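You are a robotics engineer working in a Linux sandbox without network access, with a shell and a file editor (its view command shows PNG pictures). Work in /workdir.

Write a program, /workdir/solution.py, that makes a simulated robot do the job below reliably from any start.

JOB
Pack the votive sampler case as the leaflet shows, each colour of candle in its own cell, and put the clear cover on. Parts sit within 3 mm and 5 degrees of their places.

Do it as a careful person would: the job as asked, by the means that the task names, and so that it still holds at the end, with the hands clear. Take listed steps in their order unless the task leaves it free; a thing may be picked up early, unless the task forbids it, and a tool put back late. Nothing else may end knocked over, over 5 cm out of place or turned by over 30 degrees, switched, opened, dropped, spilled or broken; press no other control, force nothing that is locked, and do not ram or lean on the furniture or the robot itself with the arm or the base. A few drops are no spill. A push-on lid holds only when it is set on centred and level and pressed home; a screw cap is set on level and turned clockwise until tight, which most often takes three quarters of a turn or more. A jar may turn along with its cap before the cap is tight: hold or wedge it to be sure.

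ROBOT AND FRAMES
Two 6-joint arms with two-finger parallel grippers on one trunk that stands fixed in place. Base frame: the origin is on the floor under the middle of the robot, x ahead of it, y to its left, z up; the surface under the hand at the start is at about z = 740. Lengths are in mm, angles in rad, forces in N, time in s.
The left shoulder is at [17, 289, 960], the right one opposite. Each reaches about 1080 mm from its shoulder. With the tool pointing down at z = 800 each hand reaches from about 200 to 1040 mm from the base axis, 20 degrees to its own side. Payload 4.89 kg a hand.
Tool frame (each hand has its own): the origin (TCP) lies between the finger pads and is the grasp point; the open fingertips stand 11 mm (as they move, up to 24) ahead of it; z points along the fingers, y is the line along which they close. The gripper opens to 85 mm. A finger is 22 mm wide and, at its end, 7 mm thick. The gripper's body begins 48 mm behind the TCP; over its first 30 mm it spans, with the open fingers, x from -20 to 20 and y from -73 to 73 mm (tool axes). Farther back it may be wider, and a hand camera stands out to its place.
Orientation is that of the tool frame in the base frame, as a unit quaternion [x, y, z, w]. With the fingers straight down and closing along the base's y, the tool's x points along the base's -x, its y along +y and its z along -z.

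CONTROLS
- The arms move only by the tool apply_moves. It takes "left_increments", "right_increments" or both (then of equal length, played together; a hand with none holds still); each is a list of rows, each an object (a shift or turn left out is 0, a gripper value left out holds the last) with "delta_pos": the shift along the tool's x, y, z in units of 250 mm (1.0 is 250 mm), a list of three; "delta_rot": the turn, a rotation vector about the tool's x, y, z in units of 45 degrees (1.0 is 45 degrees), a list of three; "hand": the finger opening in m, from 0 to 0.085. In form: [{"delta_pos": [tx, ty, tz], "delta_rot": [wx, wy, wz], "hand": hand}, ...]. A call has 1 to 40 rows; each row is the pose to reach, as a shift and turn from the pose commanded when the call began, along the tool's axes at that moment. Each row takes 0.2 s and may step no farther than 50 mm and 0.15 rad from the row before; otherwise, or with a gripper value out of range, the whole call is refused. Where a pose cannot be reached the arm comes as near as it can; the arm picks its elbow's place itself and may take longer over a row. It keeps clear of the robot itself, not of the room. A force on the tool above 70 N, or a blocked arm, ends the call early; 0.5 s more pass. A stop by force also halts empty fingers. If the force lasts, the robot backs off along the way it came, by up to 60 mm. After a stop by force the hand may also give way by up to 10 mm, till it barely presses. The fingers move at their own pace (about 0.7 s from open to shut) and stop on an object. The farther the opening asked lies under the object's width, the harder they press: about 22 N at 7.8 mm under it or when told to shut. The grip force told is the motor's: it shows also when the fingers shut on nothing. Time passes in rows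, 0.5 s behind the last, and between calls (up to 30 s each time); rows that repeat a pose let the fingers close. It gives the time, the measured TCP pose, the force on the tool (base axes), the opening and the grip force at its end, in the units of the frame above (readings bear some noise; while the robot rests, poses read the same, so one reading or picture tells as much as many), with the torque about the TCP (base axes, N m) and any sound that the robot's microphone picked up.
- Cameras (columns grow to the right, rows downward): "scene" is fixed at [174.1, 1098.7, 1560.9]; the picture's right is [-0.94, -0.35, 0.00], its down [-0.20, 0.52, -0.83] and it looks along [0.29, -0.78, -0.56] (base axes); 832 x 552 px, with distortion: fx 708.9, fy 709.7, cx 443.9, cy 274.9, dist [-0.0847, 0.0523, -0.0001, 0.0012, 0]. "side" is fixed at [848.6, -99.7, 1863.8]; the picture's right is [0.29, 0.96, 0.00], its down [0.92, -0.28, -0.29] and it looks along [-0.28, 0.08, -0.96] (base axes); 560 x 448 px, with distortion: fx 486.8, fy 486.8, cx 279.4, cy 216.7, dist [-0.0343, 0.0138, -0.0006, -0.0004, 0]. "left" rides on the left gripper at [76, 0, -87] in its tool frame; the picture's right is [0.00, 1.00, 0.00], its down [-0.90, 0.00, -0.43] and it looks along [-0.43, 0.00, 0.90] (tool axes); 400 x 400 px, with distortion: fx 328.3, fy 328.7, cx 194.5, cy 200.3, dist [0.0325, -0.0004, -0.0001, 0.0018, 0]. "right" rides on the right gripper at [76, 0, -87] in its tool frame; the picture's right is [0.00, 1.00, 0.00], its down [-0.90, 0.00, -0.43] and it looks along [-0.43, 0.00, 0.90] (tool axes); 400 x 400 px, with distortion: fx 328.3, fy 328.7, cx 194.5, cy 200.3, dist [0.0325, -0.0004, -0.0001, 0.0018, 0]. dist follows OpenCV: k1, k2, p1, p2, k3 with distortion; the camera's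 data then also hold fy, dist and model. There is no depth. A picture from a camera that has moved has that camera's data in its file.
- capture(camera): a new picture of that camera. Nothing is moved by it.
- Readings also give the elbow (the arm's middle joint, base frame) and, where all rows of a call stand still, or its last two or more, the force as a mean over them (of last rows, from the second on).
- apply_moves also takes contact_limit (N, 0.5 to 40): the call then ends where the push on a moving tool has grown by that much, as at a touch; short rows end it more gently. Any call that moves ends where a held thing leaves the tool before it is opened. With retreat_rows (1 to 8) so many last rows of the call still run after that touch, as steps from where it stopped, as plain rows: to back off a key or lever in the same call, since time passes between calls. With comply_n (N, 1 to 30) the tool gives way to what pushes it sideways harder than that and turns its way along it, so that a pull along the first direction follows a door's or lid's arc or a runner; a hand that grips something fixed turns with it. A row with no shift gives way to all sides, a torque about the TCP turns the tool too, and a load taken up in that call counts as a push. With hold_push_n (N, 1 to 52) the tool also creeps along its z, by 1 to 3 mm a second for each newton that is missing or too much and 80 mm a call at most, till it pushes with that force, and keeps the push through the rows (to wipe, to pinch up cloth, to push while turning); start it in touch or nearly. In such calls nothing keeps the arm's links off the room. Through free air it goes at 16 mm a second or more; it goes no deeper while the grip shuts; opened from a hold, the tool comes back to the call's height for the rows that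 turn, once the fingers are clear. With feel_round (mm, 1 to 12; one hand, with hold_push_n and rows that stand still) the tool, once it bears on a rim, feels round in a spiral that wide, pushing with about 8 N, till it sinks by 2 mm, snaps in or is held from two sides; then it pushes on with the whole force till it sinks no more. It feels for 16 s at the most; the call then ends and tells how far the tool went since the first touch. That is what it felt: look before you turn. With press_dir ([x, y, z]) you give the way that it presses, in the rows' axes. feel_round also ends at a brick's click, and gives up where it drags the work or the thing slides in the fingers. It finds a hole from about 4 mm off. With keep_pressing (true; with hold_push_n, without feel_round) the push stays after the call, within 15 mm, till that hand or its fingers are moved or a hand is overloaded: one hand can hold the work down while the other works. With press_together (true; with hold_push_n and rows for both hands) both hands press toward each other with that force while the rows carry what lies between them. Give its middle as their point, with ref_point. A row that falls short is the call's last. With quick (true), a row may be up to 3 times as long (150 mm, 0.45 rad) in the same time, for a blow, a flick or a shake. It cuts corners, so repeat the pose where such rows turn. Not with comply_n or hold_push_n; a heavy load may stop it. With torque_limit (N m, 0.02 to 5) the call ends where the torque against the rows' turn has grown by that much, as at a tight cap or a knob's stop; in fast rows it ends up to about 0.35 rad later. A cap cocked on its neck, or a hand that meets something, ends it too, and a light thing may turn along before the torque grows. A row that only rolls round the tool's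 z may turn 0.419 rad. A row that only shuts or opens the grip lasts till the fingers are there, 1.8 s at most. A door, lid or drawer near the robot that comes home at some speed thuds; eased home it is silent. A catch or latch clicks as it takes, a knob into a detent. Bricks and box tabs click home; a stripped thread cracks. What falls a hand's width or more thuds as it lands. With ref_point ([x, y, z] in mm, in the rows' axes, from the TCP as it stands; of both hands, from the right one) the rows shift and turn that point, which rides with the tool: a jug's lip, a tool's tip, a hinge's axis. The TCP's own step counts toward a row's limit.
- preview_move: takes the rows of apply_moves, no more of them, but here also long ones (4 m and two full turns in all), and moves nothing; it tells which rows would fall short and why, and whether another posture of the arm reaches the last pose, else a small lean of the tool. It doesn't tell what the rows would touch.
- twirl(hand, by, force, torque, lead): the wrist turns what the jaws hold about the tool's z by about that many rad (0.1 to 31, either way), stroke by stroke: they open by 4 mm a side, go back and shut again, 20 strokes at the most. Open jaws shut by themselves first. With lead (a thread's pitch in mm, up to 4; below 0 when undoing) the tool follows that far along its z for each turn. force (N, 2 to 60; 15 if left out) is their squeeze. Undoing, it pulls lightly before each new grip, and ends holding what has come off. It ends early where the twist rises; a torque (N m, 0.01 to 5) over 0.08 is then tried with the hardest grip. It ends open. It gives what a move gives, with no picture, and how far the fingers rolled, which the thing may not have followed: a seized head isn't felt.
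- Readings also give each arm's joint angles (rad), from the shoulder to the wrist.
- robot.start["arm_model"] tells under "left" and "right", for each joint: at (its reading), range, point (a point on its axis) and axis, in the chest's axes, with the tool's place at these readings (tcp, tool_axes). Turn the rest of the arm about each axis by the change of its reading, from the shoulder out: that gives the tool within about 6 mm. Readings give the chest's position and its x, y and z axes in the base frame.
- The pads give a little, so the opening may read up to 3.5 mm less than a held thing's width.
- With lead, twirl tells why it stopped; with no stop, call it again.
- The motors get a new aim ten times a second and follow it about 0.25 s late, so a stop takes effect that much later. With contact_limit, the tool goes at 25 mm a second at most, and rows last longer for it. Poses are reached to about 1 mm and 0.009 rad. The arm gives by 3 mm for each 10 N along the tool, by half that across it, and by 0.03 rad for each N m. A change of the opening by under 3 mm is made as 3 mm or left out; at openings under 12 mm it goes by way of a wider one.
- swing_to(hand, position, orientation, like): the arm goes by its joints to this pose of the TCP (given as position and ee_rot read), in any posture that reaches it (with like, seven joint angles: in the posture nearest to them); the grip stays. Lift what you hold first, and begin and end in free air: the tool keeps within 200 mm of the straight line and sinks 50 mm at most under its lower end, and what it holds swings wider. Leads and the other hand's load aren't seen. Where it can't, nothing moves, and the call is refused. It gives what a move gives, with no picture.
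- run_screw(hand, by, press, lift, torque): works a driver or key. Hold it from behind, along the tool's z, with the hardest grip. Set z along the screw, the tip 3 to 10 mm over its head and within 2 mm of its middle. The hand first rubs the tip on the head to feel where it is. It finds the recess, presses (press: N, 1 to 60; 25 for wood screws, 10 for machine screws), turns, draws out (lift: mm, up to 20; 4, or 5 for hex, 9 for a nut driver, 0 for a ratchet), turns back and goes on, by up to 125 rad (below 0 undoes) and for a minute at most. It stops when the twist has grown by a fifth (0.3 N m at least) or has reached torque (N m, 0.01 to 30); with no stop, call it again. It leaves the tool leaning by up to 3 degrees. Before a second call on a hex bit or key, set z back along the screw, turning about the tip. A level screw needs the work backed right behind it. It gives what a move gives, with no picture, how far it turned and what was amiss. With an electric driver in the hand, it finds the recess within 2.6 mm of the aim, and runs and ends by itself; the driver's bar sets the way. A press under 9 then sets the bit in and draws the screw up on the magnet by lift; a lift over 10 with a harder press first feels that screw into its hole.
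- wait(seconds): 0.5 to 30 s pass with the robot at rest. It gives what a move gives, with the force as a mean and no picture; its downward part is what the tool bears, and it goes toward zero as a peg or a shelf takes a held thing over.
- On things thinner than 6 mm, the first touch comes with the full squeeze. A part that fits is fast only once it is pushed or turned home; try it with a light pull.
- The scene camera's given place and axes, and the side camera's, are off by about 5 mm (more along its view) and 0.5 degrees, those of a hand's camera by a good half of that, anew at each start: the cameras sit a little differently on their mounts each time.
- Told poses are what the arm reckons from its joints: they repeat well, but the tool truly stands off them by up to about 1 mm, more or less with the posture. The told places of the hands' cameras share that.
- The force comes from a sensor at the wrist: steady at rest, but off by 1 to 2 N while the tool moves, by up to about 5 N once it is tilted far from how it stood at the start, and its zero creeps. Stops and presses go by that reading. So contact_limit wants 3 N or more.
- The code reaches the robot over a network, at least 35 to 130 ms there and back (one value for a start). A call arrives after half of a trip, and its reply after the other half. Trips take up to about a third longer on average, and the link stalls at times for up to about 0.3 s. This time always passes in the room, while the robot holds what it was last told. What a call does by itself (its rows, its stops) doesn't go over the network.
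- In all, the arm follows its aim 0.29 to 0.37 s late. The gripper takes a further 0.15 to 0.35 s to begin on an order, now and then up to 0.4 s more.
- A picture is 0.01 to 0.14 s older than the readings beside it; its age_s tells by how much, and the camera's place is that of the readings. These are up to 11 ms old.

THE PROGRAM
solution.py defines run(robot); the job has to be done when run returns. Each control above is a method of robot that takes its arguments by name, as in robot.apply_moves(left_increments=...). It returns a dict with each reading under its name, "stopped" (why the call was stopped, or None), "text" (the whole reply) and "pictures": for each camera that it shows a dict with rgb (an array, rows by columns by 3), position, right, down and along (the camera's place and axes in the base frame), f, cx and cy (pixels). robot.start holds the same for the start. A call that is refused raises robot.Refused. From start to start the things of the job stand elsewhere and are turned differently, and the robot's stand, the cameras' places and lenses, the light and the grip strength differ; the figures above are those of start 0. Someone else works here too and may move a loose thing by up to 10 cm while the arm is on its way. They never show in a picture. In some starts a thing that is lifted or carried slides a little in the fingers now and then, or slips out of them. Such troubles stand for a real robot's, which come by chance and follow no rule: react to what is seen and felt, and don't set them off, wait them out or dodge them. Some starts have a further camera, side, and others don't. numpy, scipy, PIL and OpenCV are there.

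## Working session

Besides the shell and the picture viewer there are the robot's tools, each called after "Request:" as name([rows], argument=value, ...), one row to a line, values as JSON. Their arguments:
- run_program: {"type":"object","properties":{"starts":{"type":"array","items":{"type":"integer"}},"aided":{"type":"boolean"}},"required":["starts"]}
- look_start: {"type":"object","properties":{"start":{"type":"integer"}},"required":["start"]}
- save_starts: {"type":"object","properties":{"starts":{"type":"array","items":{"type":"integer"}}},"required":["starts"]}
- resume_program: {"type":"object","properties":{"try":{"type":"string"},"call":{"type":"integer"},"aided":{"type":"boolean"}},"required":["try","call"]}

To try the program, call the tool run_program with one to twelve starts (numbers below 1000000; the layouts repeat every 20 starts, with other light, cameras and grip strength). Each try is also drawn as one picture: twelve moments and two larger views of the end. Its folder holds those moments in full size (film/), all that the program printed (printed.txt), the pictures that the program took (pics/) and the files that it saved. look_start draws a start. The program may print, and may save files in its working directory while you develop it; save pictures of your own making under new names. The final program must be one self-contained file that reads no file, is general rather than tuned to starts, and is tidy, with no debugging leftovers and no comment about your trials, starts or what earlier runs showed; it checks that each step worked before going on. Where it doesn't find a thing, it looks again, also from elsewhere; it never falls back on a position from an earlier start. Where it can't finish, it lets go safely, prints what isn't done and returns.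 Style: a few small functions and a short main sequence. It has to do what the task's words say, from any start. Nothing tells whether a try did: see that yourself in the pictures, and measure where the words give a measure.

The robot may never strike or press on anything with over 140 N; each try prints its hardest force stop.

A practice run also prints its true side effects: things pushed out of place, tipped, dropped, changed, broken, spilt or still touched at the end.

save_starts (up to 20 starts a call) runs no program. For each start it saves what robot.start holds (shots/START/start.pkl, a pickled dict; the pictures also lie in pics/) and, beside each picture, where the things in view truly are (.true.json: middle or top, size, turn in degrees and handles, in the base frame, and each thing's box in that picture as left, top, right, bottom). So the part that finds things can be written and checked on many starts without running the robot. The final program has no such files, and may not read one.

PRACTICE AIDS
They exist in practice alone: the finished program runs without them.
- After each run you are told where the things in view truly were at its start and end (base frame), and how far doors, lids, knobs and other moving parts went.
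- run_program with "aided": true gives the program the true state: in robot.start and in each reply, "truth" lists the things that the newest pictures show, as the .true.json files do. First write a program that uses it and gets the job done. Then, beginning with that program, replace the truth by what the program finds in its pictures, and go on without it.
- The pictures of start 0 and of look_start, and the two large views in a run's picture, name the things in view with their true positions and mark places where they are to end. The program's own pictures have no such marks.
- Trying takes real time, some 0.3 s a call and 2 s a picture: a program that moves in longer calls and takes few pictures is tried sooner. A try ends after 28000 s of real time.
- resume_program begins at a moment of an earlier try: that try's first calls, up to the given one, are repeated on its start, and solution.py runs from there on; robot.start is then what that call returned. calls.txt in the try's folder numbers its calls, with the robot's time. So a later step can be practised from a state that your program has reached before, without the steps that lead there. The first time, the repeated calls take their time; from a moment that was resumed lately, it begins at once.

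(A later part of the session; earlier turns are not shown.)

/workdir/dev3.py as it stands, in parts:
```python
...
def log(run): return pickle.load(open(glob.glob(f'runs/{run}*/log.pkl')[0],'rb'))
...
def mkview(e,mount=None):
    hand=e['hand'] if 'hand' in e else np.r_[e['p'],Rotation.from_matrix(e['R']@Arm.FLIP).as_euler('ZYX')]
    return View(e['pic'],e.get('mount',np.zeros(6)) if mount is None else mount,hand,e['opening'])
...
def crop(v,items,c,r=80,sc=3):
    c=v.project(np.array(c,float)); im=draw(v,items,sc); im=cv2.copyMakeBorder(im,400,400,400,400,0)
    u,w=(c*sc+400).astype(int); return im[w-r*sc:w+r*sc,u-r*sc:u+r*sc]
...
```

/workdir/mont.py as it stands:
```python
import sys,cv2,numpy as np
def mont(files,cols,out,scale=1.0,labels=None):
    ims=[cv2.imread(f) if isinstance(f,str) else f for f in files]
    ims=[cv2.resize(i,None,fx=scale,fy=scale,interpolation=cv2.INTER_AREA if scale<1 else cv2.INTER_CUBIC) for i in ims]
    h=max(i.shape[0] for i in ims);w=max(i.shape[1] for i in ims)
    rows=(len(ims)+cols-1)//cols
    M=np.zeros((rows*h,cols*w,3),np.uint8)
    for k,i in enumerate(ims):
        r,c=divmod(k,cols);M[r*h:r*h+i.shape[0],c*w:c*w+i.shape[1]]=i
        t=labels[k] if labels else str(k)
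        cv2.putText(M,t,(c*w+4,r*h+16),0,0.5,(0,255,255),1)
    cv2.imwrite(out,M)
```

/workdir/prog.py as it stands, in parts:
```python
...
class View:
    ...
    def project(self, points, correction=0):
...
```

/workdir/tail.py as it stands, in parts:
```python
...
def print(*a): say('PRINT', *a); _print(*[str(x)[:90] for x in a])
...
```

Request:
run_program(starts=[41,42,46,47], aided=true)

```text
start 41: the program ran to its end; ended at 3927 s after 2394 calls; force stops 0; side effects: none; picture: runs/027_start41/film.png
truly, at the start (base frame, mm): sampler case middle [468.0, 1.0, 757.0], turned -8.0 degrees; long divider middle [809.0, 320.0, 760.0], turned -90.0 degrees; short divider middle [769.0, 386.0, 760.0], turned -90.0 degrees; short divider middle [769.0, 254.0, 760.0], turned -90.0 degrees; short divider middle [729.0, 320.0, 760.0], turned -90.0 degrees; votive glass middle [639.0, 423.0, 760.0], turned -155.0 degrees; votive candle middle [643.0, -228.0, 767.0], turned -120.0 degrees; votive glass middle [655.0, 160.0, 760.0], turned 61.0 degrees; votive candle middle [509.0, -142.0, 767.0], turned -143.0 degrees; votive glass middle [628.0, 253.0, 760.0], turned 180.0 degrees; votive candle middle [572.0, -190.0, 767.0], turned 86.0 degrees; votive glass middle [395.0, 350.0, 760.0], turned 149.0 degrees; votive candle middle [692.0, -373.0, 767.0], turned 164.0 degrees; votive glass middle [881.0, 226.0, 760.0], turned 45.0 degrees; votive candle middle [355.0, -163.0, 767.0], turned 161.0 degrees; votive glass middle [550.0, 258.0, 760.0], turned 130.0 degrees
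truly, at the end (base frame, mm): sampler case middle [468.0, 1.0, 757.0], turned -8.0 degrees; long divider middle [468.0, 1.0, 759.0], turned 172.0 degrees; short divider middle [698.0, 207.0, 754.0], turned -88.0 degrees; short divider middle [410.0, 9.0, 759.0], turned 81.0 degrees; short divider middle [468.0, 1.0, 759.0], turned 82.0 degrees; votive glass middle [639.0, 423.0, 760.0], turned -155.0 degrees; votive candle middle [643.0, -228.0, 767.0], turned -120.0 degrees; votive glass middle [655.0, 160.0, 760.0], turned 61.0 degrees; votive candle middle [509.0, -142.0, 767.0], turned -143.0 degrees; votive glass middle [628.0, 253.0, 760.0], turned 180.0 degrees; votive candle middle [572.0, -190.0, 767.0], turned 86.0 degrees; votive glass middle [395.0, 350.0, 760.0], turned 149.0 degrees; votive candle middle [692.0, -373.0, 767.0], turned 164.0 degrees; votive glass middle [881.0, 226.0, 760.0], turned 45.0 degrees; votive candle middle [355.0, -163.0, 767.0], turned 161.0 degrees; votive glass middle [550.0, 258.0, 760.0], turned 130.0 degrees
Setback: practice drop of the short divider
Setback: practice drop of the short divider
Setback: practice drop of the short divider
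Setback: practice drop of the short divider
Setback: the short divider is not where it was
Setback: the short divider is not where it was
Setback: the short divider is not where it was
Setback: the short divider is not where it was
Setback: the short divider is not where it was
Setback: the short divider is not where it was
Setback: the short divider is not where it was
Setback: the short divider is not where it was
Setback: the short divider is not where it was
Setback: the short divider is not where it was
Setback: the short divider is not where it was
Setback: the short divider is not where it was
Setback: the short divider is not where it was
Setback: the short divider is not where it was
Setback: the short divider is not where it was
Setback: the short divider is not where it was
Setback: the short divider is not where it was
Setback: there is no way to grip the short divider
Setback: the short divider is not where it was
Setback: the short divider is not where it was
Setback: the short divider is not where it was
Setback: the short divider is not where it was
Setback: the short divider is not where it was
Setback: the short divider is not where it was
Setback: the short divider is not where it was
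Setback: the short divider is not where it was
Not packed: short divider, glass, glass, glass, glass, glass, glass, glass, red, orange, yellow, green

start 42: the program ran to its end; ended at 3864 s after 2311 calls; force stops 0; side effects: none; picture: runs/027_start42/film.png
truly, at the start (base frame, mm): sampler case middle [513.0, -113.0, 757.0], turned -8.0 degrees; long divider middle [860.0, 338.0, 760.0], turned -72.0 degrees; short divider middle [801.0, 388.0, 760.0], turned -72.0 degrees; short divider middle [842.0, 262.0, 760.0], turned -72.0 degrees; short divider middle [784.0, 313.0, 760.0], turned -72.0 degrees; votive glass middle [499.0, 48.0, 760.0], turned 21.0 degrees; votive candle middle [533.0, -313.0, 767.0], turned -28.0 degrees; votive glass middle [587.0, 288.0, 760.0], turned -169.0 degrees; votive candle middle [661.0, -313.0, 767.0], turned 36.0 degrees; votive glass middle [643.0, 93.0, 760.0], turned 69.0 degrees; votive candle middle [680.0, -450.0, 767.0], turned -132.0 degrees; votive glass middle [533.0, 194.0, 760.0], turned 43.0 degrees; votive candle middle [763.0, -224.0, 767.0], turned 174.0 degrees; votive glass middle [505.0, 364.0, 760.0], turned -169.0 degrees; votive candle middle [702.0, -235.0, 767.0], turned 98.0 degrees; votive glass middle [684.0, 343.0, 760.0], turned 159.0 degrees
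truly, at the end (base frame, mm): sampler case middle [512.0, -113.0, 757.0], turned -8.0 degrees; long divider middle [513.0, -113.0, 759.0], turned -8.0 degrees; short divider middle [653.0, 258.0, 754.0], turned -63.0 degrees; short divider middle [454.0, -105.0, 759.0], turned -98.0 degrees; short divider middle [513.0, -114.0, 759.0], turned -98.0 degrees; votive glass middle [499.0, 48.0, 760.0], turned 21.0 degrees; votive candle middle [533.0, -313.0, 767.0], turned -28.0 degrees; votive glass middle [587.0, 288.0, 760.0], turned -169.0 degrees; votive candle middle [661.0, -313.0, 767.0], turned 36.0 degrees; votive glass middle [643.0, 93.0, 760.0], turned 69.0 degrees; votive candle middle [680.0, -450.0, 767.0], turned -132.0 degrees; votive glass middle [533.0, 194.0, 760.0], turned 43.0 degrees; votive candle middle [763.0, -224.0, 767.0], turned 174.0 degrees; votive glass middle [505.0, 364.0, 760.0], turned -169.0 degrees; votive candle middle [702.0, -235.0, 767.0], turned 98.0 degrees; votive glass middle [684.0, 343.0, 760.0], turned 159.0 degrees
Setback: practice drop of the short divider
Setback: there is no way to grip the short divider
Setback: there is no way to grip the short divider
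Setback: there is no way to grip the short divider
Setback: there is no way to grip the short divider
Setback: practice drop of the short divider
Setback: the fingers met something
Setback: there is no way to grip the short divider
Setback: practice drop of the short divider
Setback: practice drop of the short divider
Setback: the short divider is not where it was
Setback: the short divider is not where it was
Setback: the short divider is not where it was
Setback: the short divider is not where it was
Setback: the short divider is not where it was
Setback: the short divider is not where it was
Setback: there is no way to grip the short divider
Setback: there is no way to grip the short divider
Setback: the short divider is not where it was
Setback: the short divider is not where it was
Setback: the short divider is not where it was
Setback: the short divider is not where it was
Setback: the short divider is not where it was
Setback: the short divider is not where it was
Setback: the short divider is not where it was
Setback: the short divider is not where it was
Setback: the short divider is not where it was
Setback: the short divider is not where it was
Setback: the short divider is not where it was
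Setback: the short divider is not where it was
Not packed: short divider, glass, glass, glass, glass, glass, glass, glass, red, orange, yellow, green

start 46: the program ran to its end; ended at 3823 s after 2344 calls; force stops 0; side effects: none; picture: runs/027_start46/film.png
truly, at the start (base frame, mm): sampler case middle [707.0, 1.0, 757.0], turned -90.0 degrees; long divider middle [865.0, 285.0, 760.0], turned -86.0 degrees; short divider middle [820.0, 348.0, 760.0], turned -86.0 degrees; short divider middle [829.0, 216.0, 760.0], turned -86.0 degrees; short divider middle [785.0, 279.0, 760.0], turned -86.0 degrees; votive glass middle [537.0, 204.0, 760.0], turned 62.0 degrees; votive candle middle [520.0, -142.0, 767.0], turned -101.0 degrees; votive glass middle [679.0, 189.0, 760.0], turned 80.0 degrees; votive candle middle [846.0, -195.0, 767.0], turned 101.0 degrees; votive glass middle [610.0, 370.0, 760.0], turned -90.0 degrees; votive candle middle [603.0, -83.0, 767.0], turned -85.0 degrees; votive glass middle [899.0, 468.0, 760.0], turned -173.0 degrees; votive candle middle [464.0, -309.0, 767.0], turned 100.0 degrees; votive glass middle [679.0, 380.0, 760.0], turned 174.0 degrees; votive candle middle [759.0, -439.0, 767.0], turned -63.0 degrees; votive glass middle [497.0, 32.0, 760.0], turned 112.0 degrees
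truly, at the end (base frame, mm): sampler case middle [707.0, 1.0, 757.0], turned -90.0 degrees; long divider middle [707.0, 1.0, 759.0], turned -90.0 degrees; short divider middle [846.0, 356.0, 760.0], turned -94.0 degrees; short divider middle [707.0, 60.0, 759.0], turned 0.0 degrees; short divider middle [707.0, 1.0, 759.0], turned 0.0 degrees; votive glass middle [537.0, 204.0, 760.0], turned 62.0 degrees; votive candle middle [520.0, -142.0, 767.0], turned -101.0 degrees; votive glass middle [679.0, 189.0, 760.0], turned 80.0 degrees; votive candle middle [846.0, -195.0, 767.0], turned 101.0 degrees; votive glass middle [610.0, 370.0, 760.0], turned -90.0 degrees; votive candle middle [603.0, -83.0, 767.0], turned -85.0 degrees; votive glass middle [899.0, 468.0, 760.0], turned -173.0 degrees; votive candle middle [464.0, -309.0, 767.0], turned 100.0 degrees; votive glass middle [679.0, 380.0, 760.0], turned 174.0 degrees; votive candle middle [759.0, -439.0, 767.0], turned -63.0 degrees; votive glass middle [497.0, 32.0, 760.0], turned 112.0 degrees
Setback: practice drop of the short divider
Setback: the short divider is not where it was
Setback: the short divider is not where it was
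Setback: the short divider is not where it was
Setback: the short divider is not where it was
Setback: the short divider is not where it was
Setback: the short divider is not where it was
Setback: the short divider is not where it was
Setback: the short divider is not where it was
Setback: the short divider is not where it was
Setback: the short divider is not where it was
Setback: the short divider is not where it was
Setback: the short divider is not where it was
Setback: the short divider is not where it was
Setback: the short divider is not where it was
Setback: the short divider is not where it was
Setback: the short divider is not where it was
Setback: the short divider is not where it was
Setback: the short divider is not where it was
Setback: the short divider is not where it was
Setback: the short divider is not where it was
Setback: the short divider is not where it was
Setback: the short divider is not where it was
Setback: the short divider is not where it was
Setback: the short divider is not where it was
Setback: the short divider is not where it was
Setback: the short divider is not where it was
Setback: the short divider is not where it was
Setback: the short divider is not where it was
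Setback: the short divider is not where it was
Not packed: short divider, glass, glass, glass, glass, glass, glass, glass, red, orange, yellow, green

start 47: the program ran to its end; ended at 3964 s after 2401 calls; force stops 0; side effects: none; picture: runs/027_start47/film.png
truly, at the start (base frame, mm): sampler case middle [712.0, 33.0, 757.0], turned 88.0 degrees; long divider middle [979.0, 341.0, 760.0], turned -79.0 degrees; short divider middle [927.0, 398.0, 760.0], turned -79.0 degrees; short divider middle [953.0, 269.0, 760.0], turned -79.0 degrees; short divider middle [901.0, 325.0, 760.0], turned -79.0 degrees; votive glass middle [583.0, -33.0, 760.0], turned 85.0 degrees; votive candle middle [685.0, -354.0, 767.0], turned 81.0 degrees; votive glass middle [679.0, 262.0, 760.0], turned 125.0 degrees; votive candle middle [710.0, -189.0, 767.0], turned 151.0 degrees; votive glass middle [502.0, 484.0, 760.0], turned -99.0 degrees; votive candle middle [794.0, -156.0, 767.0], turned -76.0 degrees; votive glass middle [538.0, 390.0, 760.0], turned 9.0 degrees; votive candle middle [784.0, -281.0, 767.0], turned -142.0 degrees; votive glass middle [754.0, 412.0, 760.0], turned -148.0 degrees; votive candle middle [645.0, -167.0, 767.0], turned 85.0 degrees; votive glass middle [679.0, 532.0, 760.0], turned 158.0 degrees
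truly, at the end (base frame, mm): sampler case middle [712.0, 33.0, 757.0], turned 89.0 degrees; long divider middle [712.0, 33.0, 759.0], turned -91.0 degrees; short divider middle [712.0, 33.0, 759.0], turned -1.0 degrees; short divider middle [690.0, 230.0, 754.0], turned -123.0 degrees; short divider middle [713.0, 92.0, 759.0], turned -1.0 degrees; votive glass middle [583.0, -33.0, 760.0], turned 85.0 degrees; votive candle middle [685.0, -354.0, 767.0], turned 81.0 degrees; votive glass middle [679.0, 262.0, 760.0], turned 125.0 degrees; votive candle middle [710.0, -189.0, 767.0], turned 151.0 degrees; votive glass middle [502.0, 484.0, 760.0], turned -99.0 degrees; votive candle middle [794.0, -156.0, 767.0], turned -76.0 degrees; votive glass middle [538.0, 390.0, 760.0], turned 9.0 degrees; votive candle middle [784.0, -281.0, 767.0], turned -142.0 degrees; votive glass middle [754.0, 412.0, 760.0], turned -148.0 degrees; votive candle middle [645.0, -167.0, 767.0], turned 85.0 degrees; votive glass middle [679.0, 532.0, 760.0], turned 158.0 degrees
Setback: the left arm stopped in row 5 (left hand): the held thing left the tool; the commanded pos
Setback: the short divider is not where it was
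Setback: there is no way to grip the short divider
Setback: practice drop of the short divider
Setback: the short divider is not where it was
Setback: there is no way to grip the short divider
Setback: there is no way to grip the short divider
Setback: the short divider is not where it was
Setback: the short divider is not where it was
Setback: the short divider is not where it was
Setback: the short divider is not where it was
Setback: the short divider is not where it was
Setback: the short divider is not where it was
Setback: there is no way to grip the short divider
Setback: there is no way to grip the short divider
Setback: there is no way to grip the short divider
Setback: the short divider is not where it was
Setback: the short divider is not where it was
Setback: the short divider is not where it was
Setback: the short divider is not where it was
Setback: the short divider is not where it was
Setback: there is no way to grip the short divider
Setback: there is no way to grip the short divider
Setback: the short divider is not where it was
Setback: there is no way to grip the short divider
Setback: there is no way to grip the short divider
Setback: the short divider is not where it was
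Setback: there is no way to grip the short divider
Setback: the short divider is not where it was
Setback: there is no way to grip the short divider
Not packed: short divider, glass, glass, glass, glass, glass, glass, glass, red, orange, yellow, green
```

```bash
cd /workdir; for r in 027_start41 027_start42; do echo == $r; grep -vE "case \(|ease|feel|   #" runs/$r/trace.txt | cut -c1-170 | awk '/practice/{n++} n>=1' | head -62; done
```

```text
== 027_start41
 410 c239 PRINT Setback: practice drop of the short divider
 491 c290    resting? #48 short divider (727.5 319.2 746.0 | 89.7 0.0 0.0) -> (724.1 331.8 746.0 | 90.5 0.0 0.0) 0.41 
 505 c298    resting? #51 short divider (811.0 218.0 740.0 | 75.6 0.0 0.0) -> (795.1 220.0 748.7 | 76.8 0.1 91.2) 0.79  err [ 0.1 -0.7  1.4] tilt 90
 505 c298 stock case[468.   0.] short divider(795.1 220.0 748.7 | 76.8 0.1 91.2)
 523 c308 picked short divider left (797.0 169.1 842.6 | -103.1 -0.3 -1.3) 28.1
 543 c317 handed over right (533.2 -8.3 945.5 | 34.3 -0.3 44.6) 2.9
 543 c317 out of reach by 163.0378020294795
 559 c323 PRINT Setback: practice drop of the short divider
 642 c375    resting? #68 short divider (810.0 322.1 746.0 | 90.2 0.0 0.0) -> (811.4 335.0 739.4 | -88.4 5.1 23.0) 0.51 
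 656 c383    resting? #71 short divider (577.0 341.0 740.0 | 151.3 0.0 0.0) -> (571.7 329.2 741.5 | 150.8 0.0 90.0) 0.91  err [-0.4 -0.6  0.5] tilt 90
 656 c383 stock case[468.   0.] short divider(571.7 329.2 741.5 | 150.8 0.0 90.0)
 672 c393 picked short divider left (536.6 364.0 839.3 | -29.4 -0.1 0.0) 28.1
 698 c402 handed over right (496.7 -34.3 946.5 | -145.6 0.1 -44.8) 3.1
 698 c402 out of reach by 183.93403235075232
 719 c409 PRINT Setback: practice drop of the short divider
 802 c459    resting? #88 short divider (810.2 321.9 746.0 | 90.0 0.0 0.0) -> (811.0 334.4 740.6 | -89.0 3.4 23.0) 0.51 
 818 c469    resting? #91 short divider (586.0 389.0 740.0 | 120.3 0.0 0.0) -> (598.1 395.3 741.5 | -61.8 0.0 90.0) 0.90  err [-0.2 -0.8  0.5] tilt 90
 818 c469 stock case[468.   0.] short divider(598.1 395.3 741.5 | -61.8 0.0 90.0)
 840 c482 picked short divider left (562.5 430.1 839.6 | -61.8 -0.1 0.1) 28.1
 859 c491 handed over right (521.9 -26.4 946.3 | 0.4 -0.0 44.9) 2.9
 859 c491 out of reach by 90.14912876320568
 873 c497 PRINT Setback: practice drop of the short divider
 955 c548    resting? #108 short divider (734.4 319.0 746.0 | 90.0 0.0 0.0) -> (738.4 307.8 739.6 | -90.0 -0.4 14.5) 0.52 
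 974 c560    resting? #111 short divider (481.0 -214.0 740.0 | 89.4 0.0 0.0) -> (496.1 -213.0 741.5 | -90.2 0.0 90.0) 0.55 
 989 c569    resting? #114 short divider (829.0 506.0 740.0 | 89.4 0.0 0.0) -> (815.3 502.6 741.5 | 85.7 0.0 90.0) 0.53 
 989 c569 stock case[468.   0.] short divider(496.1 -213.0 741.5 | -90.2 0.0 90.0)
1002 c575 PRINT Setback: the short divider is not where it was
1085 c628    resting? #130 short divider (809.6 319.8 746.0 | 90.0 0.0 0.0) -> (810.3 334.1 742.2 | 90.4 -1.8 -22.6) 0.55 
1102 c639    resting? #133 short divider (481.0 -211.0 740.0 | 89.4 0.0 0.0) -> (495.9 -206.8 741.5 | -89.9 0.0 90.0) 0.58 
1120 c650    resting? #136 short divider (829.0 506.0 740.0 | 89.4 0.0 0.0) -> (814.2 502.4 741.5 | 85.6 0.0 90.0) 0.57 
1120 c650 stock case[468.   0.] short divider(495.9 -206.8 741.5 | -89.9 0.0 90.0)
1133 c656 PRINT Setback: the short divider is not where it was
1212 c706    resting? #152 short divider (727.5 319.0 746.0 | 90.1 0.0 0.0) -> (737.9 313.8 722.2 | 91.2 -4.7 167.1) 0.43 
1226 c715    resting? #155 short divider (829.0 506.0 740.0 | 89.4 0.0 0.0) -> (843.2 500.3 741.5 | -94.6 0.0 90.0) 0.51 
1244 c726    resting? #158 short divider (481.0 -211.0 740.0 | 89.4 0.0 0.0) -> (496.0 -213.4 741.5 | -89.9 0.0 90.0) 0.51 
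1244 c726 stock case[468.   0.] short divider(843.2 500.3 741.5 | -94.6 0.0 90.0)
1256 c732 PRINT Setback: the short divider is not where it was
1333 c781    resting? #174 short divider (734.5 311.6 746.0 | 90.1 0.0 0.0) -> (737.9 307.6 741.3 | -90.1 -0.5 14.6) 0.53 
1348 c790    resting? #177 short divider (829.0 506.0 740.0 | 89.4 0.0 0.0) -> (814.9 502.8 741.5 | 85.6 0.0 90.0) 0.49 
1361 c798    resting? #180 short divider (691.0 551.0 740.0 | 89.4 0.0 0.0) -> (676.0 552.4 741.5 | 89.9 0.0 90.0) 0.54 
1361 c798 stock case[468.   0.] short divider(676.0 552.4 741.5 | 89.9 0.0 90.0)
1366 c802 PRINT Setback: the short divider is not where it was
1445 c852    resting? #196 short divider (810.2 325.8 746.0 | 90.1 0.0 0.0) -> (810.1 334.3 742.7 | -89.9 1.0 22.8) 0.53 
1458 c860    resting? #199 short divider (829.0 506.0 740.0 | 89.4 0.0 0.0) -> (843.3 500.6 741.5 | -94.3 0.0 90.0) 0.50 
1470 c867    resting? #202 short divider (580.0 551.0 740.0 | 89.4 0.0 0.0) -> (565.0 552.6 741.5 | 90.4 0.0 90.0) 0.48 
1470 c867 stock case[468.   0.] short divider(810.1 334.3 742.7 | -89.9 1.0 22.8)
1477 c871 PRINT Setback: the short divider is not where it was
1560 c923    resting? #218 short divider (727.0 319.1 746.0 | 89.8 0.0 0.0) -> (736.6 333.0 727.8 | 89.9 0.0 -2.2) 0.43 
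1574 c932    resting? #221 short divider (829.0 506.0 740.0 | 89.4 0.0 0.0) -> (814.3 502.9 741.5 | 85.9 0.0 90.0) 0.47 
1588 c941    resting? #224 short divider (487.0 548.0 740.0 | 89.4 0.0 0.0) -> (502.6 552.2 741.5 | -90.0 0.0 90.0) 0.46 
1588 c941 stock case[468.   0.] short divider(814.3 502.9 741.5 | 85.9 0.0 90.0)
1595 c945 PRINT Setback: the short divider is not where it was
1675 c995    resting? #240 short divider (772.4 373.8 746.0 | 89.5 0.0 0.0) -> (779.8 363.4 736.5 | -88.5 5.5 16.9) 0.43 
1689 c1004    resting? #243 short divider (829.0 506.0 740.0 | 89.4 0.0 0.0) -> (815.6 502.7 741.5 | 85.1 0.0 90.0) 0.47 
1706 c1014    resting? #246 short divider (358.0 179.0 740.0 | 89.4 0.0 0.0) -> (373.0 174.8 741.5 | -92.0 0.0 90.0) 0.47 
1706 c1014 stock case[468.   0.] short divider(373.0 174.8 741.5 | -92.0 0.0 90.0)
1715 c1018 PRINT Setback: the short divider is not where it was
1797 c1070    resting? #262 short divider (810.1 318.9 746.0 | 90.1 0.0 0.0) -> (810.1 334.8 742.7 | 91.4 -4.3 -22.8) 0.50 
1811 c1079    resting? #265 short divider (487.0 551.0 740.0 | 89.4 0.0 0.0) -> (501.1 552.5 741.5 | -91.3 0.0 90.0) 0.49 
1827 c1088    resting? #268 short divider (481.0 -214.0 740.0 | 89.4 0.0 0.0) -> (496.0 -214.3 741.5 | -89.9 0.0 90.0) 0.55 
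1827 c1088 stock case[468.   0.] short divider(496.0 -214.3 741.5 | -89.9 0.0 90.0)
1833 c1092 PRINT Setback: the short divider is not where it was
== 027_start42
 416 c245 PRINT Setback: practice drop of the short divider
 494 c293    resting? #48 short divider (843.7 250.5 746.0 | 110.3 0.0 0.0) -> (861.5 237.4 711.4 | 100.9 23.3 -27.1) 0.66 
 507 c301    resting? #51 short divider (829.0 521.0 740.0 | 89.4 0.0 0.0) -> (814.6 517.9 741.5 | 86.1 0.0 90.0) 0.53 
 521 c309    resting? #54 short divider (688.0 551.0 740.0 | 89.4 0.0 0.0) -> (674.7 552.3 741.5 | 91.0 0.0 90.0) 0.49 
 521 c309 stock case[ 513. -113.] short divider(861.5 237.4 711.4 | 100.9 23.3 -27.1)
 521 c309 PRINT Setback: there is no way to grip the short divider
 597 c357    resting? #69 short divider (843.4 250.0 746.0 | 109.5 0.0 0.0) -> (844.7 254.2 732.0 | -66.3 -0.1 55.7) 0.56  err [  7.7  -8.7 -20.1] tilt 0
 610 c365    resting? #72 short divider (484.0 551.0 740.0 | 89.4 0.0 0.0) -> (501.1 552.7 741.5 | -90.2 0.0 90.0) 0.44 
 624 c373    resting? #75 short divider (829.0 521.0 740.0 | 89.4 0.0 0.0) -> (814.7 519.3 741.5 | 85.8 0.0 90.0) 0.44 
 624 c373 stock case[ 513. -113.] short divider(844.7 254.2 732.0 | -66.3 -0.1 55.7)
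 624 c373 PRINT Setback: there is no way to grip the short divider
 702 c421    resting? #90 short divider (842.7 250.3 746.0 | 108.9 0.0 0.0) -> (860.8 238.0 713.1 | 101.6 22.2 -27.0) 0.64 
 716 c430    resting? #93 short divider (688.0 551.0 740.0 | 89.4 0.0 0.0) -> (675.2 552.6 741.5 | 90.4 0.0 90.0) 0.44 
 730 c438    resting? #96 short divider (829.0 521.0 740.0 | 89.4 0.0 0.0) -> (814.0 517.6 741.5 | 85.7 0.0 90.0) 0.44 
 730 c438 stock case[ 513. -113.] short divider(860.8 238.0 713.1 | 101.6 22.2 -27.0)
 730 c438 PRINT Setback: there is no way to grip the short divider
 810 c488    resting? #111 short divider (842.7 250.5 746.0 | 109.2 0.0 0.0) -> (844.3 254.5 731.8 | -65.8 1.0 55.7) 0.56  err [  7.7  -8.4 -20.3] tilt 0
 823 c496    resting? #114 short divider (829.0 551.0 740.0 | 89.4 0.0 0.0) -> (846.1 553.6 741.5 | -92.2 0.0 90.0) 0.50 
 839 c506    resting? #117 short divider (484.0 551.0 740.0 | 89.4 0.0 0.0) -> (502.1 552.8 741.5 | -90.4 0.0 90.0) 0.53 
 839 c506 stock case[ 513. -113.] short divider(844.3 254.5 731.8 | -65.8 1.0 55.7)
 839 c506 PRINT Setback: there is no way to grip the short divider
 923 c559    resting? #132 short divider (843.0 250.0 746.0 | 109.2 0.0 0.0) -> (833.7 252.6 750.3 | 113.8 -0.1 -25.9) 0.61  err [ 5.8 -3.   2.9] tilt 0
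 935 c566    resting? #135 short divider (829.0 551.0 740.0 | 89.4 0.0 0.0) -> (846.2 553.4 741.5 | -89.8 0.0 90.0) 0.43 
 947 c573    resting? #138 short divider (580.0 551.0 740.0 | 89.4 0.0 0.0) -> (563.9 553.1 741.5 | 90.2 0.0 90.0) 0.57 
 947 c573 stock case[ 513. -113.] short divider(833.7 252.6 750.3 | 113.8 -0.1 -25.9)
 967 c584 picked short divider left (827.6 224.1 858.9 | -66.0 -0.2 25.8) 2.7
 972 c586 !! STOP ['pack'] None ['heard: thud'] (815.4 282.4 885.9 | -66.3 0.0 0.0) 27.9
 975 c588 PRINT Setback: practice drop of the short divider
1056 c639    resting? #155 short divider (800.0 386.0 746.0 | 110.4 0.0 0.0) -> (803.0 386.9 747.5 | -70.2 0.0 90.0) 0.49 
1072 c649    resting? #158 short divider (832.0 551.0 740.0 | 89.4 0.0 0.0) -> (845.6 553.3 741.5 | -91.3 0.0 90.0) 0.47 
1091 c660    resting? #161 short divider (772.0 -409.0 740.0 | 89.4 0.0 0.0) -> (760.6 -412.9 741.5 | 90.5 0.0 90.0) 0.33 
1091 c660 stock case[ 513. -113.] short divider(803.0 386.9 747.5 | -70.2 0.0 90.0)
1106 c666 PRINT Setback: the fingers met something
1186 c715    resting? #176 short divider (792.4 311.0 746.0 | 109.8 0.0 0.0) -> (816.3 308.8 748.1 | -70.0 0.1 67.1) 0.82  err [ 0.5 -0.   0.5] tilt 65
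1186 c715 stock case[ 513. -113.] short divider(816.3 308.8 748.1 | -70.0 0.1 67.1)
1207 c722 pushed short divider
1207 c722 PRINT Setback: there is no way to grip the short divider
1288 c772    resting? #191 short divider (786.0 314.3 746.0 | 110.4 0.0 0.0) -> (784.8 325.3 756.7 | 121.5 -27.0 -18.8) 0.31 
1300 c779    resting? #194 short divider (838.0 233.0 740.0 | 106.6 0.0 0.0) -> (848.6 235.0 751.0 | -70.9 5.7 89.1) 0.79  err [ 0.5 -0.2  0.2] tilt 90
1300 c779 stock case[ 513. -114.] short divider(848.6 235.0 751.0 | -70.9 5.7 89.1)
1320 c790 picked short divider left (849.9 191.1 843.5 | -70.7 5.7 -0.3) 27.9
1344 c800 handed over right (467.0 -9.4 944.8 | 145.7 -0.2 -45.0) 3.1
1344 c800 out of reach by 169.00706898128192
1358 c804 !! STOP ['pack'] None ['heard: thud'] (756.4 166.2 881.6 | -39.8 -0.1 0.0) 27.9
1360 c805 PRINT Setback: practice drop of the short divider
1442 c856    resting? #211 short divider (787.1 317.7 746.0 | 110.1 0.0 0.0) -> (788.5 329.2 731.2 | 110.4 -2.7 -26.0) 0.44 
1458 c865    resting? #214 short divider (745.0 191.0 740.0 | 140.9 0.0 0.0) -> (736.1 181.8 741.5 | 140.0 0.0 90.0) 0.89  err [0.5 0.1 0.5] tilt 90
1458 c865 stock case[ 513. -113.] short divider(736.1 181.8 741.5 | 140.0 0.0 90.0)
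1476 c876 picked short divider left (708.3 222.9 838.3 | -40.1 -0.0 -0.1) 27.9
1502 c886 handed over right (496.8 -34.0 946.5 | -145.8 0.1 -45.0) 3.1
1502 c886 out of reach by 224.24387181808993
1522 c891 !! STOP ['pack'] None ['heard: thud'] (643.8 280.2 872.4 | 115.9 0.1 -0.1) 27.9
1523 c892 PRINT Setback: practice drop of the short divider
1607 c944    resting? #231 short divider (787.8 315.8 746.0 | 110.0 0.0 0.0) -> (788.5 329.4 730.9 | 110.4 -2.2 -25.8) 0.44 
1619 c951    resting? #234 short divider (484.0 548.0 740.0 | 89.4 0.0 0.0) -> (501.8 552.5 741.5 | -90.1 0.0 90.0) 0.39 
1636 c961    resting? #237 short divider (829.0 551.0 740.0 | 89.4 0.0 0.0) -> (845.5 553.4 741.5 | -91.1 0.0 90.0) 0.49 
1636 c961 stock case[ 513. -113.] short divider(845.5 553.4 741.5 | -91.1 0.0 90.0)
1641 c965 PRINT Setback: the short divider is not where it was
1727 c1018    resting? #253 short divider (789.7 310.0 746.0 | 110.1 0.0 0.0) -> (792.8 299.4 737.8 | 109.6 0.1 -14.1) 0.48 
1740 c1026    resting? #256 short divider (829.0 524.0 740.0 | 89.4 0.0 0.0) -> (815.3 520.4 741.5 | 85.8 0.0 90.0) 0.45 
1752 c1033    resting? #259 short divider (688.0 551.0 740.0 | 89.4 0.0 0.0) -> (675.9 552.6 741.5 | 90.7 0.0 90.0) 0.44 
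1752 c1033 stock case[ 513. -113.] short divider(792.8 299.4 737.8 | 109.6 0.1 -14.1)
```

```bash
cd /workdir; for r in 027_start46 027_start47; do echo == $r; grep -vE "case \(|ease" runs/$r/trace.txt | cut -c1-170 | awk '/Setback/{n++} n>=1' | head -$([ $r = 027_start46 ] && echo 16 || echo 90); done
```

```text
== 027_start46
 398 c240 PRINT Setback: practice drop of the short divider
 481 c292    resting? #48 short divider (829.1 216.3 746.0 | 94.5 0.0 0.0) -> (840.2 217.6 702.6 | -85.8 0.1 12.6) 0.32 
 495 c301    resting? #51 short divider (787.0 470.0 740.0 | 89.4 0.0 0.0) -> (803.9 462.9 741.5 | -89.3 0.0 90.0) 0.54 
 510 c310    resting? #54 short divider (529.0 -241.0 740.0 | 89.4 0.0 0.0) -> (543.1 -243.5 741.5 | -91.6 0.0 90.0) 0.43 
 510 c310 stock case[707.   1.] short divider(803.9 462.9 741.5 | -89.3 0.0 90.0)
 523 c316    #55 short divider (803.2 456.1 741.5 | -90.0 0.0 90.0) q0.22 d[ 6.7 -0.   0.8 -0.7  0. ]
 523 c316 PRINT Setback: the short divider is not where it was
 604 c368    resting? #70 short divider (828.9 215.2 746.0 | 94.2 0.0 0.0) -> (832.3 230.2 746.0 | 94.2 0.0 0.0) 0.38 
 618 c377    resting? #73 short divider (787.0 470.0 740.0 | 89.4 0.0 0.0) -> (803.8 463.0 741.5 | -89.4 0.0 90.0) 0.59 
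 632 c385    resting? #76 short divider (460.0 242.0 740.0 | 89.4 0.0 0.0) -> (445.6 241.2 741.5 | 90.3 0.0 90.0) 0.43 
 632 c385 stock case[707.   1.] short divider(803.8 463.0 741.5 | -89.4 0.0 90.0)
 640 c389    #77 short divider (803.8 456.4 741.5 | -88.5 0.0 90.0) q0.28 d[6.7 0.  0.  0.9 0. ]
 640 c389 PRINT Setback: the short divider is not where it was
 719 c439    resting? #92 short divider (828.7 216.6 746.0 | 94.4 0.0 0.0) -> (840.1 221.3 702.7 | -85.8 -0.1 12.6) 0.34 
 733 c448    resting? #95 short divider (787.0 470.0 740.0 | 89.4 0.0 0.0) -> (803.8 463.0 741.5 | -89.8 0.0 90.0) 0.57 
 753 c460    resting? #98 short divider (826.0 -283.0 740.0 | 89.4 0.0 0.0) -> (840.6 -273.6 741.5 | -92.4 0.0 90.0) 0.38 
== 027_start47
 216 c131 PRINT Setback: the left arm stopped in row 5 (left hand): the held thing left the tool; the commanded pose is now the measured one
 302 c185    resting? #40 short divider (902.1 325.9 746.0 | 101.4 0.0 0.0) -> (902.4 325.9 748.7 | 101.3 -0.3 -4.3) 0.74  err [-0.6  0.5  2.7] tilt 0
 316 c193    resting? #43 short divider (948.7 269.5 746.0 | 102.9 0.0 0.0) -> (947.7 269.6 758.1 | -79.4 0.2 111.7) 0.69  err [0.2 0.2 0.9] tilt 109
 329 c200    resting? #46 short divider (940.0 266.0 740.0 | 103.1 0.0 0.0) -> (947.7 269.6 757.3 | -79.3 0.6 107.5) 0.68  err [0.  0.4 1. ] tilt 109
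 347 c211    resting? #49 short divider (676.0 -268.0 740.0 | 89.4 0.0 0.0) -> (665.2 -278.1 741.5 | 88.3 0.0 90.0) 0.48 
 347 c211 stock case[711.  34.] short divider[928. 399.] short divider(902.4 325.9 748.7 | 101.3 -0.3 -4.3) short divider(947.7 269.6 758.1 | -79.4 0.2 111.7)
 359 c217    #50 short divider (903.2 326.0 748.7 | -78.6 0.3 4.3) q0.69 d[ 0.   0.8 -0.1  0.1  0. ] err [0.3 0.1 2.7] tilt 0
 361 c219    #51 short divider (902.8 328.9 748.7 | -78.6 0.3 4.3) q0.58 d[-2.9  0.1 -0.   0.   0. ] err [-2.6  0.3  2.7] tilt 0
 361 c219 PRINT Setback: the short divider is not where it was
 441 c270    resting? #66 short divider (901.8 326.1 746.0 | 101.2 0.0 0.0) -> (902.3 325.9 749.9 | 101.1 0.2 -4.5) 0.73  err [-0.5  0.7  3.8] tilt 0
 455 c277    resting? #69 short divider (948.1 269.6 746.0 | 103.1 0.0 0.0) -> (947.8 269.5 757.9 | -79.3 0.5 110.6) 0.68  err [0.1 0.1 1. ] tilt 109
 468 c285    resting? #72 short divider (940.0 266.0 740.0 | 103.1 0.0 0.0) -> (948.1 269.7 756.8 | -79.5 0.3 107.3) 0.67  err [0.2 0.2 0.6] tilt 109
 484 c295    resting? #75 short divider (928.0 548.0 740.0 | 89.4 0.0 0.0) -> (946.2 552.2 734.1 | -91.2 1.7 75.2) 0.45 
 484 c295 stock case[711.  33.] short divider[928. 399.] short divider(902.3 325.9 749.9 | 101.1 0.2 -4.5) short divider(947.8 269.5 757.9 | -79.3 0.5 110.6)
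 494 c299    #76 short divider (903.1 325.8 749.9 | -78.7 -0.2 4.5) q0.76 d[ 0.3  0.8 -0.1  0.2  0. ] err [ 0.4 -0.1  3.8] tilt 0
 495 c301    #77 short divider (903.1 325.8 749.9 | -78.6 -0.2 4.5) q0.79 d[ 0.   0.  -0.   0.1  0. ] err [ 0.4 -0.   3.8] tilt 0
 499 c303    feel -0.0  F[-0.3 -0.4  0. ]
 502 c305 picked short divider left (903.8 303.9 861.9 | -79.0 -0.1 4.5) 2.9
 508 c308    #78 short divider (649.7 35.2 908.3 | -1.7 -0.3 -0.1) q0.91 d[ 0.3  0.2 -0.   0.   0. ] err [-0.4  0.2  3.3] tilt 0
 514 c311    feel 3.7 touch F[-0.3 -0.3  1.3]
 521 c315    feel -0.1  F[-0.4 -0.5  0. ]
 521 c316    #79 short divider (711.7 92.7 789.0 | -1.7 0.4 0.1) q0.96 d[0.2 0.  0.  0.  0. ] err [-0.2 -0.4  0. ] tilt 1
 561 c340    feel 0.1 touch F[-0.2 -0.4  0.5]
 570 c345    feel -1.1 touch F[-0.3 -0.3  1.2]
 576 c348    feel -1.4  F[-2.8  0.6  9.8]
 578 c350 seated short divider True [ 0.4 -0.7]
 586 c354    #80 short divider (929.5 398.4 746.0 | -78.9 0.0 0.0) q1.00 d[ 0.6  1.   0.  -0.3  0. ] err [ 0.5 -0.6  0. ] tilt 0
 588 c357    #81 short divider (929.7 398.5 746.0 | -78.9 0.0 0.0) q0.98 d[-0.1  0.1  0.   0.1  0. ] err [ 0.5 -0.4  0. ] tilt 0
 593 c360    feel -0.2  F[-0.5 -0.2 -0.1]
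 597 c362 picked short divider left (933.9 376.7 858.0 | -79.1 0.2 0.1) 2.9
 602 c365    #82 short divider (649.1 35.9 908.2 | -1.3 -0.1 -0.0) q0.94 d[ 0.3  0.6 -0.   0.   0. ] err [-0.9 -0.1  0.2] tilt 0
 608 c368    feel 1.4 touch F[-0.9 -0.6  0.9]
 615 c372    feel -0.4  F[-0.8 -0.3 -0.6]
 615 c373    #83 short divider (710.3 33.9 788.6 | -1.7 -0.1 0.3) q0.98 d[-0.1 -0.2  0.   0.   0. ] err [-0.7 -0.2  0.6] tilt 0
 655 c397    feel -0.1 touch F[ 0.  -0.5  0.8]
 664 c402    feel -1.5  F[-2.8  0.   9.3]
 672 c407    feel -1.5  F[-2.9  0.5  9.7]
 674 c409 seated short divider True [0.9 0.3]
 686 c413    feel -1.0 touch F[-0.6 -0.3  0.8]
 692 c417 pushed short divider
 692 c417 PRINT Setback: there is no way to grip the short divider
 774 c468    resting? #98 short divider (990.5 345.7 746.0 | 101.0 0.0 0.0) -> (987.0 348.8 747.5 | 101.0 0.0 90.0) 0.32 
 787 c476    resting? #101 short divider (949.0 236.0 740.0 | 99.7 0.0 0.0) -> (955.5 237.9 757.0 | -78.8 0.5 108.5) 0.79  err [0.1 0.7 0.5] tilt 109
 787 c476 stock case[711.  34.] short divider(955.5 237.9 757.0 | -78.8 0.5 108.5)
 796 c479    #102 short divider (955.1 237.4 757.0 | -78.8 0.5 108.5) q0.97 d[ 0.5  0.2  0.5 -0.1  0. ] err [-0.  -1.   0.5] tilt 109
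 797 c481    #103 short divider (955.2 237.4 757.0 | -78.8 0.5 108.5) q0.97 d[ 0.  -0.  -0.1  0.1  0. ] err [-0.  -0.9  0.5] tilt 109
 802 c484    feel -4.0  F[0.3 0.3 0. ]
 805 c486 picked short divider left (944.3 184.8 844.9 | -78.8 0.5 18.5) 28.1
 824 c492    feel 0.2  F[-2.8  0.7  0.2]
 829 c495 handed over right (466.7 -10.3 945.7 | 145.8 0.3 -45.1) 2.9
 829 c495 out of reach by 316.32918272656093
 844 c502 PRINT Setback: practice drop of the short divider
 923 c551    resting? #118 short divider (928.1 397.1 746.0 | 100.8 0.0 0.0) -> (933.5 381.6 741.2 | 101.7 -2.2 -25.5) 0.49 
 935 c558    resting? #121 short divider (928.0 548.0 740.0 | 89.4 0.0 0.0) -> (946.0 551.6 741.5 | -91.1 0.0 90.0) 0.46 
 950 c567    resting? #124 short divider (472.0 416.0 740.0 | 89.4 0.0 0.0) -> (465.2 415.8 721.0 | 88.4 3.6 41.2) 0.38 
 950 c567 stock case[711.  33.] short divider(933.5 381.6 741.2 | 101.7 -2.2 -25.5)
 957 c571    #125 short divider (941.2 389.0 741.2 | 102.8 -2.2 -25.5) q0.54 d[ 5.6 -8.  -4.1  1.2  0. ]
 957 c571 PRINT Setback: the short divider is not where it was
1036 c619    resting? #140 short divider (930.9 383.6 746.0 | 100.5 0.0 0.0) -> (935.3 378.2 738.5 | 103.3 -5.7 -25.6) 0.44 
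1052 c629    resting? #143 short divider (928.0 548.0 740.0 | 89.4 0.0 0.0) -> (919.9 552.4 737.3 | 89.6 -5.2 102.6) 0.45 
1066 c638    resting? #146 short divider (787.0 503.0 740.0 | 89.4 0.0 0.0) -> (775.5 505.8 741.5 | 91.4 0.0 90.0) 0.42 
1066 c638 stock case[711.  34.] short divider(919.9 552.4 737.3 | 89.6 -5.2 102.6)
1079 c642    feel 4.7 touch F[-0.2 -0.1  0.6]
1084 c645 dragged short divider
1084 c645 PRINT Setback: there is no way to grip the short divider
1163 c694    resting? #161 short divider (981.0 341.5 746.0 | 101.1 0.0 0.0) -> (986.5 329.0 741.3 | 102.6 -2.8 -32.6) 0.51 
1177 c703    resting? #164 short divider (928.0 524.0 740.0 | 89.4 0.0 0.0) -> (942.8 514.1 736.8 | -91.1 3.0 71.8) 0.37 
1190 c711    resting? #167 short divider (472.0 416.0 740.0 | 85.9 0.0 0.0) -> (458.4 414.2 741.5 | 87.4 0.0 90.0) 0.35 
1190 c711 stock case[711.  34.] short divider(986.5 329.0 741.3 | 102.6 -2.8 -32.6)
1190 c711 PRINT Setback: there is no way to grip the short divider
1270 c762    resting? #182 short divider (929.1 394.1 746.0 | 100.6 0.0 0.0) -> (933.7 381.7 740.7 | 100.3 1.8 -25.3) 0.47 
1282 c769    resting? #185 short divider (928.0 551.0 740.0 | 89.4 0.0 0.0) -> (944.8 552.1 737.7 | -91.1 0.5 75.9) 0.41 
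1300 c780    resting? #188 short divider (676.0 -271.0 740.0 | 89.4 0.0 0.0) -> (665.1 -277.4 741.5 | 88.7 0.0 90.0) 0.40 
1300 c780 stock case[711.  34.] short divider(933.7 381.7 740.7 | 100.3 1.8 -25.3)
1313 c786    #189 short divider (941.2 387.5 740.7 | -80.1 -1.8 25.3) q0.70 d[-4.4  7.7 -3.5 -0.5  0. ]
1314 c788    #190 short divider (940.5 389.8 740.7 | -79.8 -1.8 25.3) q0.38 d[-2.3 -0.2  0.2  0.3  0. ]
1314 c788 PRINT Setback: the short divider is not where it was
1394 c838    resting? #205 short divider (930.3 388.2 746.0 | 100.7 0.0 0.0) -> (933.8 378.2 741.9 | 100.9 -0.3 -25.4) 0.47 
1410 c848    resting? #208 short divider (928.0 524.0 740.0 | 89.4 0.0 0.0) -> (914.6 515.7 741.5 | 86.3 0.0 90.0) 0.47 
1425 c857    resting? #211 short divider (472.0 416.0 740.0 | 89.4 0.0 0.0) -> (458.2 415.1 741.5 | 88.2 0.0 90.0) 0.45 
1425 c857 stock case[711.  33.] short divider(914.6 515.7 741.5 | 86.3 0.0 90.0)
1432 c861    #212 short divider (914.9 516.5 741.5 | 86.0 0.0 90.0) q0.23 d[ 0.8  0.   0.3 -0.3  0. ]
1432 c861 PRINT Setback: the short divider is not where it was
1514 c913    resting? #227 short divider (910.2 329.4 746.0 | 99.4 0.0 0.0) -> (903.7 337.9 747.5 | 101.3 0.0 90.0) 0.33 
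1528 c921    resting? #230 short divider (928.0 548.0 740.0 | 89.4 0.0 0.0) -> (946.0 552.7 741.5 | -91.1 0.0 90.0) 0.47 
1544 c931    resting? #233 short divider (679.0 -268.0 740.0 | 89.4 0.0 0.0) -> (664.7 -276.1 741.5 | 89.1 0.0 90.0) 0.43 
1544 c931 stock case[711.  33.] short divider(946.0 552.7 741.5 | -91.1 0.0 90.0)
1555 c936    #234 short divider (944.9 548.9 741.5 | -91.5 0.0 90.0) q0.44 d[ 3.8 -0.   1.1 -0.4  0. ]
1555 c936 PRINT Setback: the short divider is not where it was
1639 c989    resting? #249 short divider (930.3 389.7 746.0 | 101.1 0.0 0.0) -> (931.8 384.0 743.3 | 100.1 2.3 -25.2) 0.48 
```

```bash
cd /workdir; rm -f v/a.png; cat > t_s.py <<'E'
from dev3 import *
def surveys(run):
    """the surveys of a run: (views, true short dividers outside the case)"""
    l=log(run); out=[]; i=0
    while i<len(l):
        if l[i]['tag'].endswith('tour') and abs(l[i]['hand'][2]-1080)<8 and abs(l[i]['hand'][0]-380)<5 and l[i]['side']=='left' and i+12<=len(l):
            es=l[i:i+12]; ts={}
            for e in es:
                for t in e['truth'] or []:
                    if 'divider' in t['name']: ts[tuple(t['centre'])]=t
            out.append((i,es,list(ts.values()))); i+=12
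        else: i+=1
    return out
if __name__=='__main__':
    cases=[]
    for run in ('027_start41','027_start42','027_start46','027_start47'):
        seen=set()
        for i,es,ts in surveys(run)[1:]:
            case=[t for e in es for t in e['truth'] if t['name']=='sampler case'][0]
            for t in ts:
                key=tuple(np.round(np.array(t['centre'])/4))
                if np.hypot(*(np.array(t['centre'])-case['centre'])[:2])>100 and key not in seen:
                    seen.add(key); print(run,i,t['name'],t['centre'],t['turn'] if 'turn' in t else t,t['tilt'])
E
OMP_NUM_THREADS=1 python3 t_s.py
```

```text
027_start41 34 short divider [808.0, 217.0, 747.0] {'name': 'short divider', 'centre': [808.0, 217.0, 747.0], 'size': [114.0, 3.0, 28.0], 'yaw': -103.0, 'tilt': 90, 'foot_top_z': [746.0, 749.0]} 90
027_start41 54 short divider [578.0, 342.0, 741.0] {'name': 'short divider', 'centre': [578.0, 342.0, 741.0], 'size': [114.0, 3.0, 28.0], 'yaw': 151.0, 'tilt': 90, 'foot_top_z': [740.0, 743.0]} 90
027_start41 74 short divider [585.0, 389.0, 741.0] {'name': 'short divider', 'centre': [585.0, 389.0, 741.0], 'size': [114.0, 3.0, 28.0], 'yaw': 118.0, 'tilt': 90, 'foot_top_z': [740.0, 743.0]} 90
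027_start41 94 short divider [698.0, 207.0, 754.0] {'name': 'short divider', 'centre': [698.0, 207.0, 754.0], 'size': [114.0, 3.0, 28.0], 'yaw': -88.0, 'tilt': 0, 'foot_top_z': [740.0, 768.0]} 0
027_start42 34 short divider [823.0, 246.0, 760.0] {'name': 'short divider', 'centre': [823.0, 246.0, 760.0], 'size': [114.0, 3.0, 28.0], 'yaw': -66.0, 'tilt': 0, 'foot_top_z': [746.0, 774.0]} 0
027_start42 141 short divider [805.0, 305.0, 760.0] {'name': 'short divider', 'centre': [805.0, 305.0, 760.0], 'size': [114.0, 3.0, 28.0], 'yaw': -68.0, 'tilt': 0, 'foot_top_z': [746.0, 774.0]} 0
027_start42 162 short divider [804.0, 304.0, 753.0] {'name': 'short divider', 'centre': [804.0, 304.0, 753.0], 'size': [114.0, 3.0, 28.0], 'yaw': -70.0, 'tilt': 65, 'foot_top_z': [746.0, 760.0]} 65
027_start42 177 short divider [835.0, 230.0, 751.0] {'name': 'short divider', 'centre': [835.0, 230.0, 751.0], 'size': [114.0, 3.0, 28.0], 'yaw': -71.0, 'tilt': 90, 'foot_top_z': [743.0, 758.0]} 90
027_start42 197 short divider [745.0, 192.0, 741.0] {'name': 'short divider', 'centre': [745.0, 192.0, 741.0], 'size': [114.0, 3.0, 28.0], 'yaw': 140.0, 'tilt': 90, 'foot_top_z': [740.0, 743.0]} 90
027_start42 217 short divider [653.0, 258.0, 754.0] {'name': 'short divider', 'centre': [653.0, 258.0, 754.0], 'size': [114.0, 3.0, 28.0], 'yaw': -63.0, 'tilt': 0, 'foot_top_z': [740.0, 768.0]} 0
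027_start46 34 short divider [846.0, 356.0, 760.0] {'name': 'short divider', 'centre': [846.0, 356.0, 760.0], 'size': [114.0, 3.0, 28.0], 'yaw': -94.0, 'tilt': 0, 'foot_top_z': [746.0, 774.0]} 0
027_start47 26 short divider [928.0, 398.0, 760.0] {'name': 'short divider', 'centre': [928.0, 398.0, 760.0], 'size': [114.0, 3.0, 28.0], 'yaw': -79.0, 'tilt': 0, 'foot_top_z': [746.0, 774.0]} 0
027_start47 26 short divider [935.0, 267.0, 752.0] {'name': 'short divider', 'centre': [935.0, 267.0, 752.0], 'size': [114.0, 3.0, 28.0], 'yaw': -79.0, 'tilt': 109, 'foot_top_z': [746.0, 758.0]} 109
027_start47 26 short divider [902.0, 326.0, 760.0] {'name': 'short divider', 'centre': [902.0, 326.0, 760.0], 'size': [114.0, 3.0, 28.0], 'yaw': -79.0, 'tilt': 0, 'foot_top_z': [746.0, 774.0]} 0
027_start47 84 short divider [943.0, 235.0, 752.0] {'name': 'short divider', 'centre': [943.0, 235.0, 752.0], 'size': [114.0, 3.0, 28.0], 'yaw': -79.0, 'tilt': 109, 'foot_top_z': [746.0, 758.0]} 109
027_start47 104 short divider [690.0, 230.0, 754.0] {'name': 'short divider', 'centre': [690.0, 230.0, 754.0], 'size': [114.0, 3.0, 28.0], 'yaw': -123.0, 'tilt': 10, 'foot_top_z': [740.0, 768.0]} 10
```

```bash
cd /workdir; rm -f v/a.png; cat > t_s2.py <<'E'
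from t_s import *
cs=[('027_start41',94,(698,207)),('027_start42',34,(823,246)),('027_start42',141,(805,305)),('027_start42',217,(653,258)),('027_start46',34,(846,356)),('027_start47',104,(690,230))]
ims=[]
for run,i,c in cs:
    l=log(run); vs=[mkview(e) for e in l[i:i+12]]
    vs.sort(key=lambda v: np.linalg.norm(v.project(np.array([*c,754.]))-200))
    for v in vs[:3]: ims.append(crop(v,[],(*c,754),r=85,sc=2))
mont([ims[k+3*j] for k in range(3) for j in range(6)],6,'v/a.png')
E
OMP_NUM_THREADS=1 python3 t_s2.py
```

```text
(no output)
```

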